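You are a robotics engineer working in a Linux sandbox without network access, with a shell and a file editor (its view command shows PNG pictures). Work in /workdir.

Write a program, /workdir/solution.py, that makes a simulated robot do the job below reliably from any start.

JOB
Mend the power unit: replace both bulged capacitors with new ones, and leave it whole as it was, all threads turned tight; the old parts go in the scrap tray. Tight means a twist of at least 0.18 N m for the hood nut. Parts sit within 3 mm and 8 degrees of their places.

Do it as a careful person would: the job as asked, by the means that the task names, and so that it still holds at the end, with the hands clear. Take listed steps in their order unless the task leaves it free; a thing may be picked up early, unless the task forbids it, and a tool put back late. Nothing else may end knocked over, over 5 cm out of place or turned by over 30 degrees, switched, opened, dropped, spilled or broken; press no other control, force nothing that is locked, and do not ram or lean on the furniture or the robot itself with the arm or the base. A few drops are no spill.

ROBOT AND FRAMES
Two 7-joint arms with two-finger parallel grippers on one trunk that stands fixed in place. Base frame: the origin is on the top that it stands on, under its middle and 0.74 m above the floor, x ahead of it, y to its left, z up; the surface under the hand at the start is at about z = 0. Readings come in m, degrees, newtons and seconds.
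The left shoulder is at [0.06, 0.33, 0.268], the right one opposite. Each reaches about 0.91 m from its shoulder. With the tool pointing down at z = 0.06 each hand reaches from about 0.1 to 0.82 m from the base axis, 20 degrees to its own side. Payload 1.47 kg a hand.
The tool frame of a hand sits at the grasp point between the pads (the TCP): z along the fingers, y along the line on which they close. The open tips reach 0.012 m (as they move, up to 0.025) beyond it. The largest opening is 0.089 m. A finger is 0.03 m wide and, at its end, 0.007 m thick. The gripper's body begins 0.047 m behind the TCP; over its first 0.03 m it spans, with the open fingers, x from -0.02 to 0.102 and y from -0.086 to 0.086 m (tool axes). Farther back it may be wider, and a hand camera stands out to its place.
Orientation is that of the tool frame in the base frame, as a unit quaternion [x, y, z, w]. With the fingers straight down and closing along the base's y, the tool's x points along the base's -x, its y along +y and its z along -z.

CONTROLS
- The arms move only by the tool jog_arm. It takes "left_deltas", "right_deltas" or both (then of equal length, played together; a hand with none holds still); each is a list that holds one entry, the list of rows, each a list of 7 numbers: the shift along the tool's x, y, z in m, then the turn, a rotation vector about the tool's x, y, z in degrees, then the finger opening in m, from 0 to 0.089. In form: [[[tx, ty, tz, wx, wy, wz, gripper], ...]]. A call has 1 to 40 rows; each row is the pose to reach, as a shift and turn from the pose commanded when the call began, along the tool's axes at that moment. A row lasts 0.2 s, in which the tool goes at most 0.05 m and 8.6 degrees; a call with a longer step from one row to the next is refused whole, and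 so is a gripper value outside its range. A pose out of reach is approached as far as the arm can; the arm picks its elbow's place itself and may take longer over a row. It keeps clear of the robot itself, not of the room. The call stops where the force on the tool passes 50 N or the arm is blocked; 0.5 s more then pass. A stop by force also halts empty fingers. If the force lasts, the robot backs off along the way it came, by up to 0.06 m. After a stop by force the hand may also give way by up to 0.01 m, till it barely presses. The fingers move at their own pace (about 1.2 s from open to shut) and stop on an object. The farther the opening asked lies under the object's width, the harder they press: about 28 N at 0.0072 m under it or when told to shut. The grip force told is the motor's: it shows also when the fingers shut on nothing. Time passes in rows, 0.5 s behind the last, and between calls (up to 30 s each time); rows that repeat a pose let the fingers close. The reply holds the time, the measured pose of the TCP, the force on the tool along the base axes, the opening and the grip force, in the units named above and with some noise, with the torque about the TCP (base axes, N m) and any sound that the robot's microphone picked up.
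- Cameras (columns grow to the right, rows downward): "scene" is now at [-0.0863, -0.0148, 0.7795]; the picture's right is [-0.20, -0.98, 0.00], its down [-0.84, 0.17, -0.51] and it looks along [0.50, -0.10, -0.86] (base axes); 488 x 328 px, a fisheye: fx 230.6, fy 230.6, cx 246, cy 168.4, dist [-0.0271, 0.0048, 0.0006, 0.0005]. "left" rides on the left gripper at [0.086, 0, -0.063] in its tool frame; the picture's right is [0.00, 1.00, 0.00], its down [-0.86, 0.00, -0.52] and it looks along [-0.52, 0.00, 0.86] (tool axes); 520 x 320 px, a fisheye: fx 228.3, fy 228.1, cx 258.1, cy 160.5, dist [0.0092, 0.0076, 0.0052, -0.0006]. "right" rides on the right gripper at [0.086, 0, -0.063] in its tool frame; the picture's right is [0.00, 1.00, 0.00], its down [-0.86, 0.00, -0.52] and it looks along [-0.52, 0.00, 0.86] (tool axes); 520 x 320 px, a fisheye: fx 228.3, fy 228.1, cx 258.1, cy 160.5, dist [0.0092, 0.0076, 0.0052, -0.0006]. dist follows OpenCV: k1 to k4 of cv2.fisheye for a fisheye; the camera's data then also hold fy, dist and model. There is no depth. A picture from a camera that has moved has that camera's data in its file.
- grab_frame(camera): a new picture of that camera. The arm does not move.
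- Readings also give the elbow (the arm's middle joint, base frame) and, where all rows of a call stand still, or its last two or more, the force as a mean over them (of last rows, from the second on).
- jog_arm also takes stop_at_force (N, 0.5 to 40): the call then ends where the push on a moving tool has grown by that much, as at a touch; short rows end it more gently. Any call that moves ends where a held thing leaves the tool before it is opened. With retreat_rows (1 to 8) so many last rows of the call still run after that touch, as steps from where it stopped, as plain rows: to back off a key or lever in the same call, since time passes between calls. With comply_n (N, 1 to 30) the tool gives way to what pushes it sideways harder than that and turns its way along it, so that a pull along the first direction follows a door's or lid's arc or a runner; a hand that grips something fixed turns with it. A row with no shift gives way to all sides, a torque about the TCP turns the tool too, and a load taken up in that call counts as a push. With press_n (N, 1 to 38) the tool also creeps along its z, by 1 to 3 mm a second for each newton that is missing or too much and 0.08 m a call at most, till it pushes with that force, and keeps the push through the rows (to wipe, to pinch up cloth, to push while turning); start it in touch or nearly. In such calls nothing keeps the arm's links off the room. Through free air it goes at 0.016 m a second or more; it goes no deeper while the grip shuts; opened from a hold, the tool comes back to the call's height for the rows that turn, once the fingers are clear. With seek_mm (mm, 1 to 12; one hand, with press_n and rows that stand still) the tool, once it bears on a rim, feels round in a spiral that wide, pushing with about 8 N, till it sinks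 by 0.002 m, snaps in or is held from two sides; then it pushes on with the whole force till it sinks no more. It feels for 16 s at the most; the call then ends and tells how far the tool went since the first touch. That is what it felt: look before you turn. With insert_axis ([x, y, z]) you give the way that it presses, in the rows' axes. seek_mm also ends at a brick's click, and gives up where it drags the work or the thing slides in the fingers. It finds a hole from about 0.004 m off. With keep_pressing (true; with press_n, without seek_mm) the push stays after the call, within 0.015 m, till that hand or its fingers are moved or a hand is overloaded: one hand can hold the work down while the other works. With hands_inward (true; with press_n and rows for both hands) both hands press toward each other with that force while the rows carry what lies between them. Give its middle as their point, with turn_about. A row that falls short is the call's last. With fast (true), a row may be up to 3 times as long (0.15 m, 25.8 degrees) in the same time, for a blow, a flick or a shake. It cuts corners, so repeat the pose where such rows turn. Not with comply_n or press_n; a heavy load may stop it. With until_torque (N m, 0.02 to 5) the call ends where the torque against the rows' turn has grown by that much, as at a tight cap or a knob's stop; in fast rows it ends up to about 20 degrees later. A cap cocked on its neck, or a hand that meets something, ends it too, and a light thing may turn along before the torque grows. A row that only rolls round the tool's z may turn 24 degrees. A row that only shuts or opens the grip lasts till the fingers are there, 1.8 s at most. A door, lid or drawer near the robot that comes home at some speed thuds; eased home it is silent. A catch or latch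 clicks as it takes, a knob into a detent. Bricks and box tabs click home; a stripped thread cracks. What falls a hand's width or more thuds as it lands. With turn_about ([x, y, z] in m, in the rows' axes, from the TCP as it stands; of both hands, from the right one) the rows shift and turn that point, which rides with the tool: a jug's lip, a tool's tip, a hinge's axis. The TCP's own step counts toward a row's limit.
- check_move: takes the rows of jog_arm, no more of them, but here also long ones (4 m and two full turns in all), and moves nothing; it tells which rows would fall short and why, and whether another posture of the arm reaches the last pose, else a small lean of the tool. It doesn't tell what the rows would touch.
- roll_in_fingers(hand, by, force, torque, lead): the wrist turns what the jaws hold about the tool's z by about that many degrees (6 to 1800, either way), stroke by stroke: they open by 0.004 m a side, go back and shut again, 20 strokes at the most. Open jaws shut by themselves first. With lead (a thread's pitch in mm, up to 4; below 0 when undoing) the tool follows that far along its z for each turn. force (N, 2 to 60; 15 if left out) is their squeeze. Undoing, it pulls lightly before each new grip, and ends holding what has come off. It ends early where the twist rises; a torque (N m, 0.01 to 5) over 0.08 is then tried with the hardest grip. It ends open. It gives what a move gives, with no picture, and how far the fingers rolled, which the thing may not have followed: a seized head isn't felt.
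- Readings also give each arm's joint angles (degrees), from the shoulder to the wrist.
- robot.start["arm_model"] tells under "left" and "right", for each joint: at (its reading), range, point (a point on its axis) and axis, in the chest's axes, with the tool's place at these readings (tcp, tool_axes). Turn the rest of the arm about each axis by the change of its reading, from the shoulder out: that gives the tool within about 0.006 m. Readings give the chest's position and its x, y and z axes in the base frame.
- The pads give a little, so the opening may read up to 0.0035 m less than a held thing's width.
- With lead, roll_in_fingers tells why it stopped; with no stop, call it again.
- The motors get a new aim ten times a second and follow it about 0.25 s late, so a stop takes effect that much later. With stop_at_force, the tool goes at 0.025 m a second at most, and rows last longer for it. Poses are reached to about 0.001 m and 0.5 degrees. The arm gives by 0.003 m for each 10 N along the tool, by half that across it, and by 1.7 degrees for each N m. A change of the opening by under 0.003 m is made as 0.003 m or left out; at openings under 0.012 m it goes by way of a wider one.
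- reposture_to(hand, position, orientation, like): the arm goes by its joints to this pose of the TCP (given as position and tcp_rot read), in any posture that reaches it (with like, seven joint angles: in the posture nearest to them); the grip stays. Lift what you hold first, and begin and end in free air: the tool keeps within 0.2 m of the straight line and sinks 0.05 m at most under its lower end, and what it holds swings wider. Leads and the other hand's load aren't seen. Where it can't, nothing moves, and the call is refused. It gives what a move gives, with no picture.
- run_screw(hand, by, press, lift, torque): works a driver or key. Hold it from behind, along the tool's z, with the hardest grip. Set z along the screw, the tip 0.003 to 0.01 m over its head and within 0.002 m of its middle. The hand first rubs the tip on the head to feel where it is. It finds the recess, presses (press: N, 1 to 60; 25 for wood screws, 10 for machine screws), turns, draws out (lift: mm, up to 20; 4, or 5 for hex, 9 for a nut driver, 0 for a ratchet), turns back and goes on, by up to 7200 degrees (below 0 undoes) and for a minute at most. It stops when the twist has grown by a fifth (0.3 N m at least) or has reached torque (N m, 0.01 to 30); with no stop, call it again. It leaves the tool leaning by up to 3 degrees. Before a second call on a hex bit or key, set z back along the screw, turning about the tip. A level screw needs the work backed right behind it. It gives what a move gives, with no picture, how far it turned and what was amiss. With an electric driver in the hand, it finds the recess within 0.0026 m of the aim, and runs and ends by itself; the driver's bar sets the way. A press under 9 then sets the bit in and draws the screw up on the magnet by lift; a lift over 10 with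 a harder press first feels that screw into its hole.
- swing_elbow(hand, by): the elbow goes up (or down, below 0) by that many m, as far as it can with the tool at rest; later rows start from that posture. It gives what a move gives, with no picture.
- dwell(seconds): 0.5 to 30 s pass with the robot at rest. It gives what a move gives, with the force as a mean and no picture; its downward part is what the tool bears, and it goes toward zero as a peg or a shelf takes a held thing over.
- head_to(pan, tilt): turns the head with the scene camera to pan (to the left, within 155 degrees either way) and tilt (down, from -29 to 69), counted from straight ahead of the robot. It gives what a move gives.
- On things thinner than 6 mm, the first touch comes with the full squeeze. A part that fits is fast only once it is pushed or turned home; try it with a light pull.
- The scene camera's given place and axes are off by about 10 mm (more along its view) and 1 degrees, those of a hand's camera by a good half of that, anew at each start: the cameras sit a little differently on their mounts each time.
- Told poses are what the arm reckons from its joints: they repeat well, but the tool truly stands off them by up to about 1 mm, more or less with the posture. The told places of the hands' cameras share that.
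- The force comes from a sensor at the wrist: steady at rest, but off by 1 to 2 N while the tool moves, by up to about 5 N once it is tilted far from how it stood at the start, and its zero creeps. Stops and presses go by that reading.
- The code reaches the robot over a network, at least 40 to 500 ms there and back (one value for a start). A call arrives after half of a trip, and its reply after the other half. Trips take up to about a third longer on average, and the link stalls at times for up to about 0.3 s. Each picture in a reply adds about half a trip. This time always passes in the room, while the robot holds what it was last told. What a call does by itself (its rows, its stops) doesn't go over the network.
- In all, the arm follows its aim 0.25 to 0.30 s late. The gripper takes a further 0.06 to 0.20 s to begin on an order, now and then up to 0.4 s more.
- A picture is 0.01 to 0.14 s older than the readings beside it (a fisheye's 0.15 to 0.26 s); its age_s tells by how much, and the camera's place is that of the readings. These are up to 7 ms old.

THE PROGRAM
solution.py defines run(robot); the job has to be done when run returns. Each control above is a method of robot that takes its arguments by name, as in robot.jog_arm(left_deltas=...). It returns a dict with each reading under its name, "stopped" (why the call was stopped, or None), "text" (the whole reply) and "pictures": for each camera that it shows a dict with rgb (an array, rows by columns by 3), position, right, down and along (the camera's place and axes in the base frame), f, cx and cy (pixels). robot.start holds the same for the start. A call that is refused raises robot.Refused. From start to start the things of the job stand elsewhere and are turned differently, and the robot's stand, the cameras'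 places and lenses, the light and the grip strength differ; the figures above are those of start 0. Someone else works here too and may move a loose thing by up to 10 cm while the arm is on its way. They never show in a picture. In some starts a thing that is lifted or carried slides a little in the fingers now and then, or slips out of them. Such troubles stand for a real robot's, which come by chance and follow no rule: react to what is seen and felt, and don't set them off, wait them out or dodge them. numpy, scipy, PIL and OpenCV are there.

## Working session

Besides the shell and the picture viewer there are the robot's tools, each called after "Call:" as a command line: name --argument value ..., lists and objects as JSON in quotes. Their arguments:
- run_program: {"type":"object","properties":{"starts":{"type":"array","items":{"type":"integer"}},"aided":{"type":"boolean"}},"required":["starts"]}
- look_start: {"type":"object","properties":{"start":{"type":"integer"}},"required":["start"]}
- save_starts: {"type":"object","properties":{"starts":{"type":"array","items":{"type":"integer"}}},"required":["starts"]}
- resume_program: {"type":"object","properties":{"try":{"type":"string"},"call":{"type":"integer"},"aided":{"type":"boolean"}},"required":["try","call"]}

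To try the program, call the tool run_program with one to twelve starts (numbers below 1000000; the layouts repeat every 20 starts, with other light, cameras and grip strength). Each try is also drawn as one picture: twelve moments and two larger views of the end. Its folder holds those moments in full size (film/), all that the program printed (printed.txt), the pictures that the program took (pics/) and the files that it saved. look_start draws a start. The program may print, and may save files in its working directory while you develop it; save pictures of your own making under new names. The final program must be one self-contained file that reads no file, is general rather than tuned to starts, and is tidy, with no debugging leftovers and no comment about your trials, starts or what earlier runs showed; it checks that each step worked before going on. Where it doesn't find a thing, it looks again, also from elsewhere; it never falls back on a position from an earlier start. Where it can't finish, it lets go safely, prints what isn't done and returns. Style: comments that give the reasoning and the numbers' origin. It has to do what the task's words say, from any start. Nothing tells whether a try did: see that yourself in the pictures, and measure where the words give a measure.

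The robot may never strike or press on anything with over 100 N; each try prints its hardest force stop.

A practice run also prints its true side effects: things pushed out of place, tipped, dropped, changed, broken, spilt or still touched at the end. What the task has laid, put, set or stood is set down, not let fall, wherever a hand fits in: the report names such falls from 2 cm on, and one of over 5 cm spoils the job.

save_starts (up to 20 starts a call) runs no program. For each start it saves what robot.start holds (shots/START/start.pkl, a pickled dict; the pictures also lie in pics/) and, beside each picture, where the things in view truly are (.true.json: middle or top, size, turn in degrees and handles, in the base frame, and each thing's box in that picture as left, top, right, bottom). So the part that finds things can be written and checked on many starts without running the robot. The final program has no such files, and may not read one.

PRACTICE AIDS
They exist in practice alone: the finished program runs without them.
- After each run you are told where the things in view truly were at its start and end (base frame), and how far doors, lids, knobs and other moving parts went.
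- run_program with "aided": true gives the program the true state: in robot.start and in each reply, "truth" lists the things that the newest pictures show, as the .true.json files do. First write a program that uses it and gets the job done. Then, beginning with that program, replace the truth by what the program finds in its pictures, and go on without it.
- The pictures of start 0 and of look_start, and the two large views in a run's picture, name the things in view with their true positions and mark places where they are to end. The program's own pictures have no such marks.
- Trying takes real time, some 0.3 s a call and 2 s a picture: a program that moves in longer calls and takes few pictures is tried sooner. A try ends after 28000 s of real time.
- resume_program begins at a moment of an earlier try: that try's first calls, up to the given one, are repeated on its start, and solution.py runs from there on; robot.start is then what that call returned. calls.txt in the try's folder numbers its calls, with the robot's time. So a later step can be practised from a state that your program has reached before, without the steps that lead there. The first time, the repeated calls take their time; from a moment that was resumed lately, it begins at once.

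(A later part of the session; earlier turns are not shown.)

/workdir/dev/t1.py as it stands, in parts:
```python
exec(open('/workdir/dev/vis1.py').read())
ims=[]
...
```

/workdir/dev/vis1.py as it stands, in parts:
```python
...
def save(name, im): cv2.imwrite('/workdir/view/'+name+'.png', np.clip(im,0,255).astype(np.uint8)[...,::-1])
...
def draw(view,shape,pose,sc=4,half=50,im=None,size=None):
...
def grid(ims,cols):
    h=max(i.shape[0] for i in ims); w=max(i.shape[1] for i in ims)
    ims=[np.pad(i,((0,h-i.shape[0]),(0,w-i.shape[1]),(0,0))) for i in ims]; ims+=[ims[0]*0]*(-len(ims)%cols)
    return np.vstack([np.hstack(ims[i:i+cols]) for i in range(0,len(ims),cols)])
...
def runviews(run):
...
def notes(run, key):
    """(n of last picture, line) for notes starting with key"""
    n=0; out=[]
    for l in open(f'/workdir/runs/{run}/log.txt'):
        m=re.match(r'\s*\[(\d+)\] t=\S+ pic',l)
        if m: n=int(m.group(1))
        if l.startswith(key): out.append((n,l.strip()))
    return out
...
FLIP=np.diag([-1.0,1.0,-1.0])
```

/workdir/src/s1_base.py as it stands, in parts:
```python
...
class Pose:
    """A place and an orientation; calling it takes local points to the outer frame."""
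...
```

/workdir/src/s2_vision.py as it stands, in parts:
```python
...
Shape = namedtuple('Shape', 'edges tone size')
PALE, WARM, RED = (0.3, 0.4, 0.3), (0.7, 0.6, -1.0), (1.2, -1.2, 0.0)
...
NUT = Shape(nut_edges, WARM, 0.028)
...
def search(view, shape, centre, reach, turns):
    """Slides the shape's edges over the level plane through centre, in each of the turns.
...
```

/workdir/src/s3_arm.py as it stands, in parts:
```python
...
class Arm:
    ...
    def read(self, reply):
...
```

View /workdir/view/a.png

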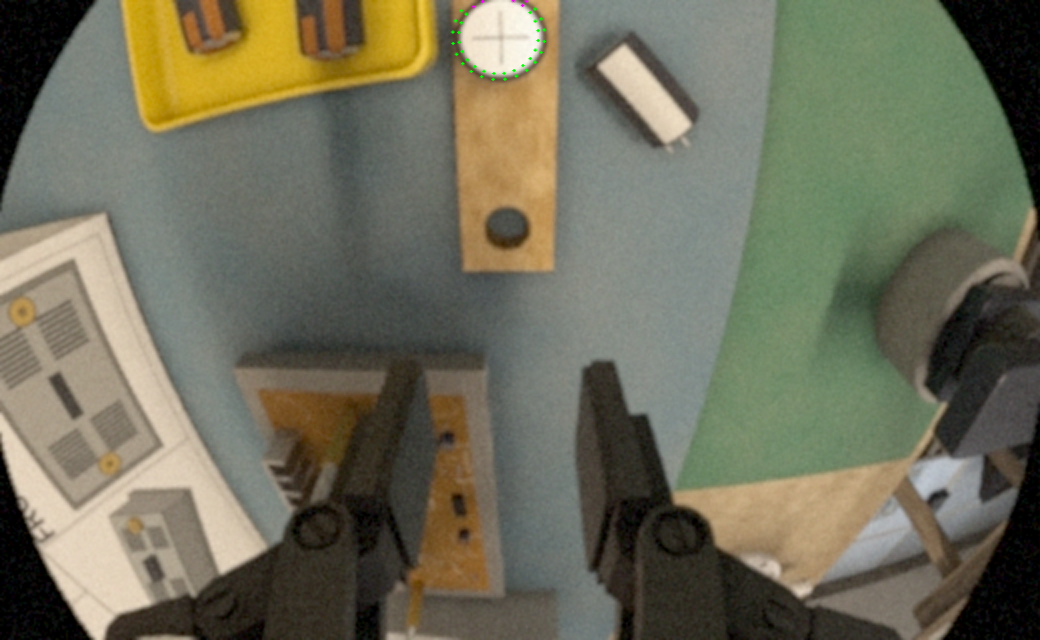

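```bash
cd /workdir; awk '/^== 16/,/^== 17/' runs/018_start62/log.txt | sed -e 's/left joints allow.*//; s/ q=\[[^]]*\]//' | tail -62 | cut -c1-230; grep -h "ROLL" runs/018*/log.txt | head -3
```

```text
  [159] t=379.4 l12 {'until_torque': 0.1} p=[397.6   3.  105.1] yaw=-2.7 lean=0.1 F=[-2.7, -1.7, 0.7] Tz=0.02 w=0.0259  
* stroke 1 0 [-2.7 -1.7  0.7] [0.03 0.08 0.02]
  [160] t=384.2 l14  p=[398.6   4.3 106.2] yaw=-92.6 lean=-0.2 F=[-2.2, 0.3, 0.8] Tz=-0.01 w=0.0256  
  [161] t=388.1 l12 {'until_torque': 0.1} p=[397.6   2.9 105.4] yaw=-3.2 lean=0.1 F=[-2.9, -2.6, 0.5] Tz=0.01 w=0.0256  
* stroke 2 0 [-2.9 -2.6  0.5] [0.15 0.2  0.01]
  [162] t=392.6 l14  p=[398.5   3.8 106.1] yaw=-92.4 lean=-0.3 F=[-1.5, 0.6, 0.4] Tz=0.02 w=0.0259  
  [163] t=395.7 l12 {'until_torque': 0.1} p=[397.7   3.  105.5] yaw=-3.1 lean=-0.0 F=[-2.2, -2.2, 1.1] Tz=0.02 w=0.0256  
* stroke 3 0 [-2.2 -2.2  1.1] [0.15 0.23 0.02]
  [164] t=400.8 l14  p=[398.5   3.8 106.1] yaw=-92.3 lean=-0.1 F=[-2.3, -0.2, 0.0] Tz=-0.01 w=0.0259  
  [165] t=403.9 l12 {'until_torque': 0.1} p=[397.9   3.  105.1] yaw=-2.5 lean=-0.0 F=[-3.7, -2.0, 0.6] Tz=0.01 w=0.0259  
* stroke 4 0 [-3.7 -2.   0.6] [0.13 0.18 0.01]
  [166] t=408.8 l14  p=[398.4   4.  105.9] yaw=-92.8 lean=-0.4 F=[-1.4, -0.2, 0.2] Tz=-0.01 w=0.0259  
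  [167] t=412.3 l12 {'until_torque': 0.1} p=[397.9   3.  104.9] yaw=-3.1 lean=0.2 F=[-2.8, -2.3, 0.4] Tz=-0.01 w=0.0256  
* stroke 5 0 [-2.8 -2.3  0.4] [ 0.14  0.26 -0.01]
  [168] t=416.8 l14  p=[398.5   3.7 106. ] yaw=-92.4 lean=-0.2 F=[-2.7, -0.1, 0.6] Tz=-0.01 w=0.0259  
  [169] t=419.9 l12 {'until_torque': 0.1} p=[398.    3.1 105.3] yaw=-2.6 lean=-0.0 F=[-3.1, -2.5, 1.0] Tz=0.01 w=0.0259  
* stroke 6 0 [-3.1 -2.5  1. ] [0.12 0.26 0.01]
  [170] t=424.8 l14  p=[398.7   3.8 105.6] yaw=-92.8 lean=-0.1 F=[-1.9, 0.1, 0.2] Tz=0.02 w=0.0259  
  [171] t=427.9 l12 {'until_torque': 0.1} p=[398.    3.2 105. ] yaw=-2.9 lean=0.1 F=[-3.9, -1.2, 1.6] Tz=0.08 w=0.0256  
* stroke 7 0 [-3.9 -1.2  1.6] [0.04 0.   0.08]
  [172] t=432.8 l14  p=[398.7   4.2 106.1] yaw=-92.4 lean=-0.1 F=[-2.6, -0.1, 0.8] Tz=0.0 w=0.0259  
  [173] t=433.8 l12 {'until_torque': 0.1} p=[398.8   4.1 106.1] yaw=-98.1 lean=-0.1 F=[-0.5, 0.7, -0.1] Tz=-0.07 w=0.0259 STOP stopped in row 2 (left hand): the torque grew by the amount asked; the commanded pose is n 
* stroke 8 264.38 [-0.5  0.7 -0.1] [ 0.    0.12 -0.07]
  [174] t=435.8 l20 {'until_torque': np.float64(0.22999999999999998)} p=[399.    4.1 106.1] yaw=-103.6 lean=-0.1 F=[0.2, 0.1, 0.1] Tz=-0.08 w=0.0259 STOP stopped in row 4 (left hand): the torque grew by the amount asked; the comma
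* tight 259.07 [0.2 0.1 0.1] [ 0.01  0.05 -0.08]
  [175] t=436.9 l20 {'until_torque': np.float64(0.21999999999999997)} p=[399.    4.1 106.1] yaw=-104.5 lean=-0.3 F=[0.2, 0.1, 0.3] Tz=-0.17 w=0.0259 STOP stopped in row 3 (left hand): the torque grew by the amount asked; the comma
* tight 258.17 [0.2 0.1 0.3] [ 0.06  0.06 -0.17]
  [176] t=437.9 l20 {'until_torque': np.float64(0.12999999999999998)} p=[399.    4.1 106.1] yaw=-104.8 lean=-0.3 F=[0.1, 0.2, 0.8] Tz=-0.16 w=0.0259 STOP stopped in row 2 (left hand): the torque grew by the amount asked; the comma
* tight 257.88 [0.1 0.2 0.8] [ 0.15  0.07 -0.16]
  [177] t=439.0 l20 {'until_torque': np.float64(0.13999999999999999)} p=[399.    4.1 106.1] yaw=-105.2 lean=-0.3 F=[0.1, 0.5, 0.3] Tz=-0.14 w=0.0259 STOP stopped in row 2 (left hand): the torque grew by the amount asked; the comma
* tight 257.47 [0.1 0.5 0.3] [-0.13  0.04 -0.14]
  [178] t=440.3 l3  p=[399.1   4.1 106.1] yaw=-107.5 lean=-0.2 F=[0.0, -0.5, 0.3] Tz=0.18 w=0.0259  
* more 0 [-0.12 -0.02  0.18]
  [179] t=441.6 l3  p=[399.1   4.1 106.1] yaw=-110.4 lean=-0.3 F=[0.2, 0.1, -0.1] Tz=0.21 w=0.0259  
* more 1 [-0.14 -0.08  0.21]
  [180] t=442.9 l3  p=[399.2   4.1 106. ] yaw=-113.5 lean=-0.3 F=[1.2, -1.2, 0.1] Tz=0.26 w=0.0259  
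* more 2 [0.12 0.07 0.26]
  [181] t=444.2 l3  p=[399.2   4.4 105.8] yaw=-116.4 lean=-0.4 F=[-0.6, 0.5, 1.1] Tz=0.37 w=0.0259  
* more 3 [0.1  0.13 0.37]
  [182] t=445.5 l3  p=[399.3   4.4 105.8] yaw=-119.2 lean=-0.3 F=[0.5, -0.8, 0.0] Tz=0.42 w=0.0259  
* more 4 [-0.12 -0.01  0.42]
  [183] t=446.8 l3  p=[399.4   4.4 105.8] yaw=-122.3 lean=-0.4 F=[0.0, -0.5, -0.1] Tz=0.51 w=0.0259  
* more 5 [-0.06  0.04  0.51]
  [184] t=448.1 l3  p=[399.6   4.4 105.8] yaw=-125.1 lean=-0.5 F=[-0.2, 0.0, 0.1] Tz=0.46 w=0.0263  
* more 6 [-0.11 -0.04  0.46]
  [185] t=449.4 l3  p=[399.7   4.4 105.8] yaw=-128.4 lean=-0.0 F=[1.0, -0.6, -0.1] Tz=0.35 w=0.0266  
* more 7 [-0.13 -0.02  0.35]
  [186] t=450.7 l3  p=[399.6   4.4 105.8] yaw=-131.4 lean=0.1 F=[3.1, 0.0, -0.1] Tz=0.33 w=0.0274  
* more 8 [0.   0.03 0.33]
  [187] t=452.0 l3  p=[399.6   4.4 105.8] yaw=-134.5 lean=-0.3 F=[3.3, -1.6, -0.1] Tz=0.39 w=0.0274  
* more 9 [-0.06 -0.08  0.39]
  [188] t=453.3 l3  p=[399.7   4.3 105.8] yaw=-137.5 lean=-0.4 F=[3.9, -1.7, 0.3] Tz=0.28 w=0.0277  
* more 10 [-0.13 -0.04  0.28]
  [189] t=454.6 l3  p=[399.6   4.2 105.8] yaw=-140.4 lean=0.1 F=[3.3, -2.0, 0.0] Tz=0.34 w=0.0277  
* more 11 [ 0.01 -0.02  0.34]
  [190] t=455.8 l3  p=[399.7   4.1 105.9] yaw=-143.7 lean=-0.1 F=[3.3, -1.4, 0.2] Tz=0.23 w=0.0281  
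* more 12 [-0.12 -0.07  0.23]
  [191] t=457.1 l3  p=[399.2   3.6 106. ] yaw=-146.4 lean=-0.1 F=[3.2, -2.3, -0.3] Tz=0.24 w=0.0281  
* more 13 [-0.1  -0.05  0.24]
  [192] t=458.2 l1  p=[398.4   4.1 106.2] yaw=-147.0 lean=-0.3 F=[0.1, -0.2, 0.1] Tz=-0.01 w=0.04  
  [193] t=459.3 l2  p=[399.3   4.8 145.9] yaw=-147.0 lean=-0.3 F=[0.2, 0.0, -0.2] Tz=-0.01 w=0.04  
== 17 withdraw the hand 459.3
```

```bash
cd /workdir; for d in runs/018_*; do echo -n "${d: -2} "; grep -h "^\* pick .* nut\|^\* sunk" $d/log.txt | awk '/pick/{gsub(/[][]/," "); printf " P(q%s z%s)", $5,$8} /sunk/{gsub(/[][]/," "); printf " s%.1f", $5}' | cut -c1-330; echo; done | grep .; grep -n "pick\|locate" runs/018_start61/log.txt | head -20
```

```text
60  s25.4 s25.6 s25.5 s25.6 s25.6 s25.4 s25.9 s26.1 s26.0 s26.0 s26.0 s26.0
61  P(q0.97 z19.64) s7.8 s7.5 s7.3 s7.6 s6.5 s7.3 P(q0.98 z20.81) P(q0.94 z17.39) s4.7 s-2.9 P(q0.97 z20.99) s7.2 s7.4 s8.1 s9.1 s-0.2
62  P(q0.97 z21.81) s0.8 P(q0.97 z21.79) s7.9 s8.3 s9.7 s0.6
63  P(q0.97 z21.34) s9.1 s9.6 s9.7 s9.6 s7.7 s9.6 P(q0.97 z20.94) s9.0 s9.1 s9.1 s9.2 s-0.2 P(q0.97 z21.28) s8.8 s8.7 s9.4 s9.2 s8.2 s9.4 P(q0.97 z20.3) s8.7 s8.5 s8.5 s8.5 s8.1 s8.5 P(q0.97 z20.02) s8.4 s8.3 s8.3 s8.0 s7.5 s8.1
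64  s26.0 s26.5 s27.5 s25.6 s27.6 s26.1 s0.9 s16.0 s15.3 s16.3 s0.0 P(q0.97 z20.48) s7.7 s7.7 s8.6 s-0.6 P(q0.97 z20.28) s8.2 s7.5 s8.6 s-0.8
65  s27.1 s27.2 s27.1 s27.1 s26.9 s27.1 s27.0 s27.0 s26.8 s26.7 s26.8 s26.8 s25.9 s25.9 s25.8 s25.8 s25.8 s24.4
66  s18.2 s0.4 s12.8 s0.1 P(q0.97 z20.56) s7.3 s9.1 s8.4 s9.1 s9.0 s-0.7 P(q0.97 z20.68) s-0.2
67  s0.5 s0.8 P(q0.97 z20.59) s8.8 s8.6 s8.7 s8.6 s7.1 s8.6 P(q0.97 z21.66) s8.6 s8.7 s9.8 s0.3 P(q0.97 z21.76) s8.4 s8.6 s8.7 s9.2 s7.9 s9.4 P(q0.97 z21.26) s2.2
72  s24.5 s24.0 s24.9 s22.9 s24.4 s22.4 s24.1 s25.0 s25.5 s0.5 s16.3 s16.2 s17.3 s0.3 P(q0.97 z21.1) s7.6 s8.6 s9.2 s7.4 s8.4 s7.1 P(q0.97 z21.74) s9.6 s9.5 s9.7 s8.8 s9.7 s8.1 P(q0.97 z20.94) s8.2 s7.3 s9.2 s7.4 s9.1 s8.1
75  s9.1 s10.8 s1.5 s0.0 P(q0.97 z21.22) s0.3 P(q0.97 z21.75) s0.5
76  s25.2 s25.0 s23.4 s24.9 s23.6 s25.1 s24.4 s24.2 s24.3 s24.4 s24.3 s24.4 s24.4 s24.1 s24.2 s25.0 s-0.1 s0.3 P(q0.97 z21.77) s9.1 s8.5 s10.2 s0.9 P(q0.97 z20.42) s8.8 s8.7 s8.5 s8.8 s7.5 s8.6 P(q0.97 z21.44) s8.2 s8.3 s9.7 s7.7 s7.9 s9.3 P(q0.97 z22.04) s8.3 s8.4 s10.1 s0.7
78  s0.2 s0.0 P(q0.97 z21.07) s-0.0 P(q0.97 z21.63) s0.2
75:* locate left nut 0.99 [345.11 343.96  22.95] 95.83
78:* pick left nut 0.97 [344.86 344.46  19.64] 95.60
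150:* locate left nut 0.99 [343.93 341.5   22.09] 99.27
153:* pick left nut 0.98 [343.94 341.62  20.81] 96.17
168:* locate left nut 0.10 [401.18 177.41 123.75] 92.32
173:* locate left nut 0.99 [413.92 260.71  20.83] -9.14
176:* pick left nut 0.94 [413.82 261.53  17.39] 172.09
204:* locate left nut 0.77 [399.1  143.79  94.5 ] -164.23
214:* locate right nut 0.99 [444.39 343.66  22.15] 96.36
217:* pick right nut 0.97 [444.23 343.79  20.99] 97.41
275:* locate right nut 0.97 [398.28 -50.24  96.4 ] 126.69
```

```bash
cd /workdir; cat > dev/t3.py <<'E'
exec(open('/workdir/dev/vis1.py').read())
r='018_start61'
vs=runviews(r)
L=notes(r,'* locate left nut')+notes(r,'* pick left nut'); L.sort()
for n,l in L: print(n,l)
ims=[]
N=Shape(lambda e: NUT.edges(e)[:1],WARM,0.028)
for n,l in L:
    if '413' in l or '343.9' in l:
        p=np.array([float(x) for x in re.search(r'\[(.*)\]',l).group(1).split()])/1000
        ims.append(draw(vs[n],N,Pose(p),half=32,size=400))
held=[n for n,l in notes(r,'* held')]
for n in (held[0],held[7]):
    v=vs[n]; ims.append(draw(v,N,v.tool@Pose([0,0,0.0145],FLIP),half=32,size=400))
save('a',grid(ims,3))
E
python3 dev/t3.py
```

```text
61 * locate left nut 0.99 [345.11 343.96  22.95] 95.83
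63 * pick left nut 0.97 [344.86 344.46  19.64] 95.60
114 * locate left nut 0.99 [343.93 341.5   22.09] 99.27
116 * pick left nut 0.98 [343.94 341.62  20.81] 96.17
128 * locate left nut 0.10 [401.18 177.41 123.75] 92.32
132 * locate left nut 0.99 [413.92 260.71  20.83] -9.14
134 * pick left nut 0.94 [413.82 261.53  17.39] 172.09
155 * locate left nut 0.77 [399.1  143.79  94.5 ] -164.23
```

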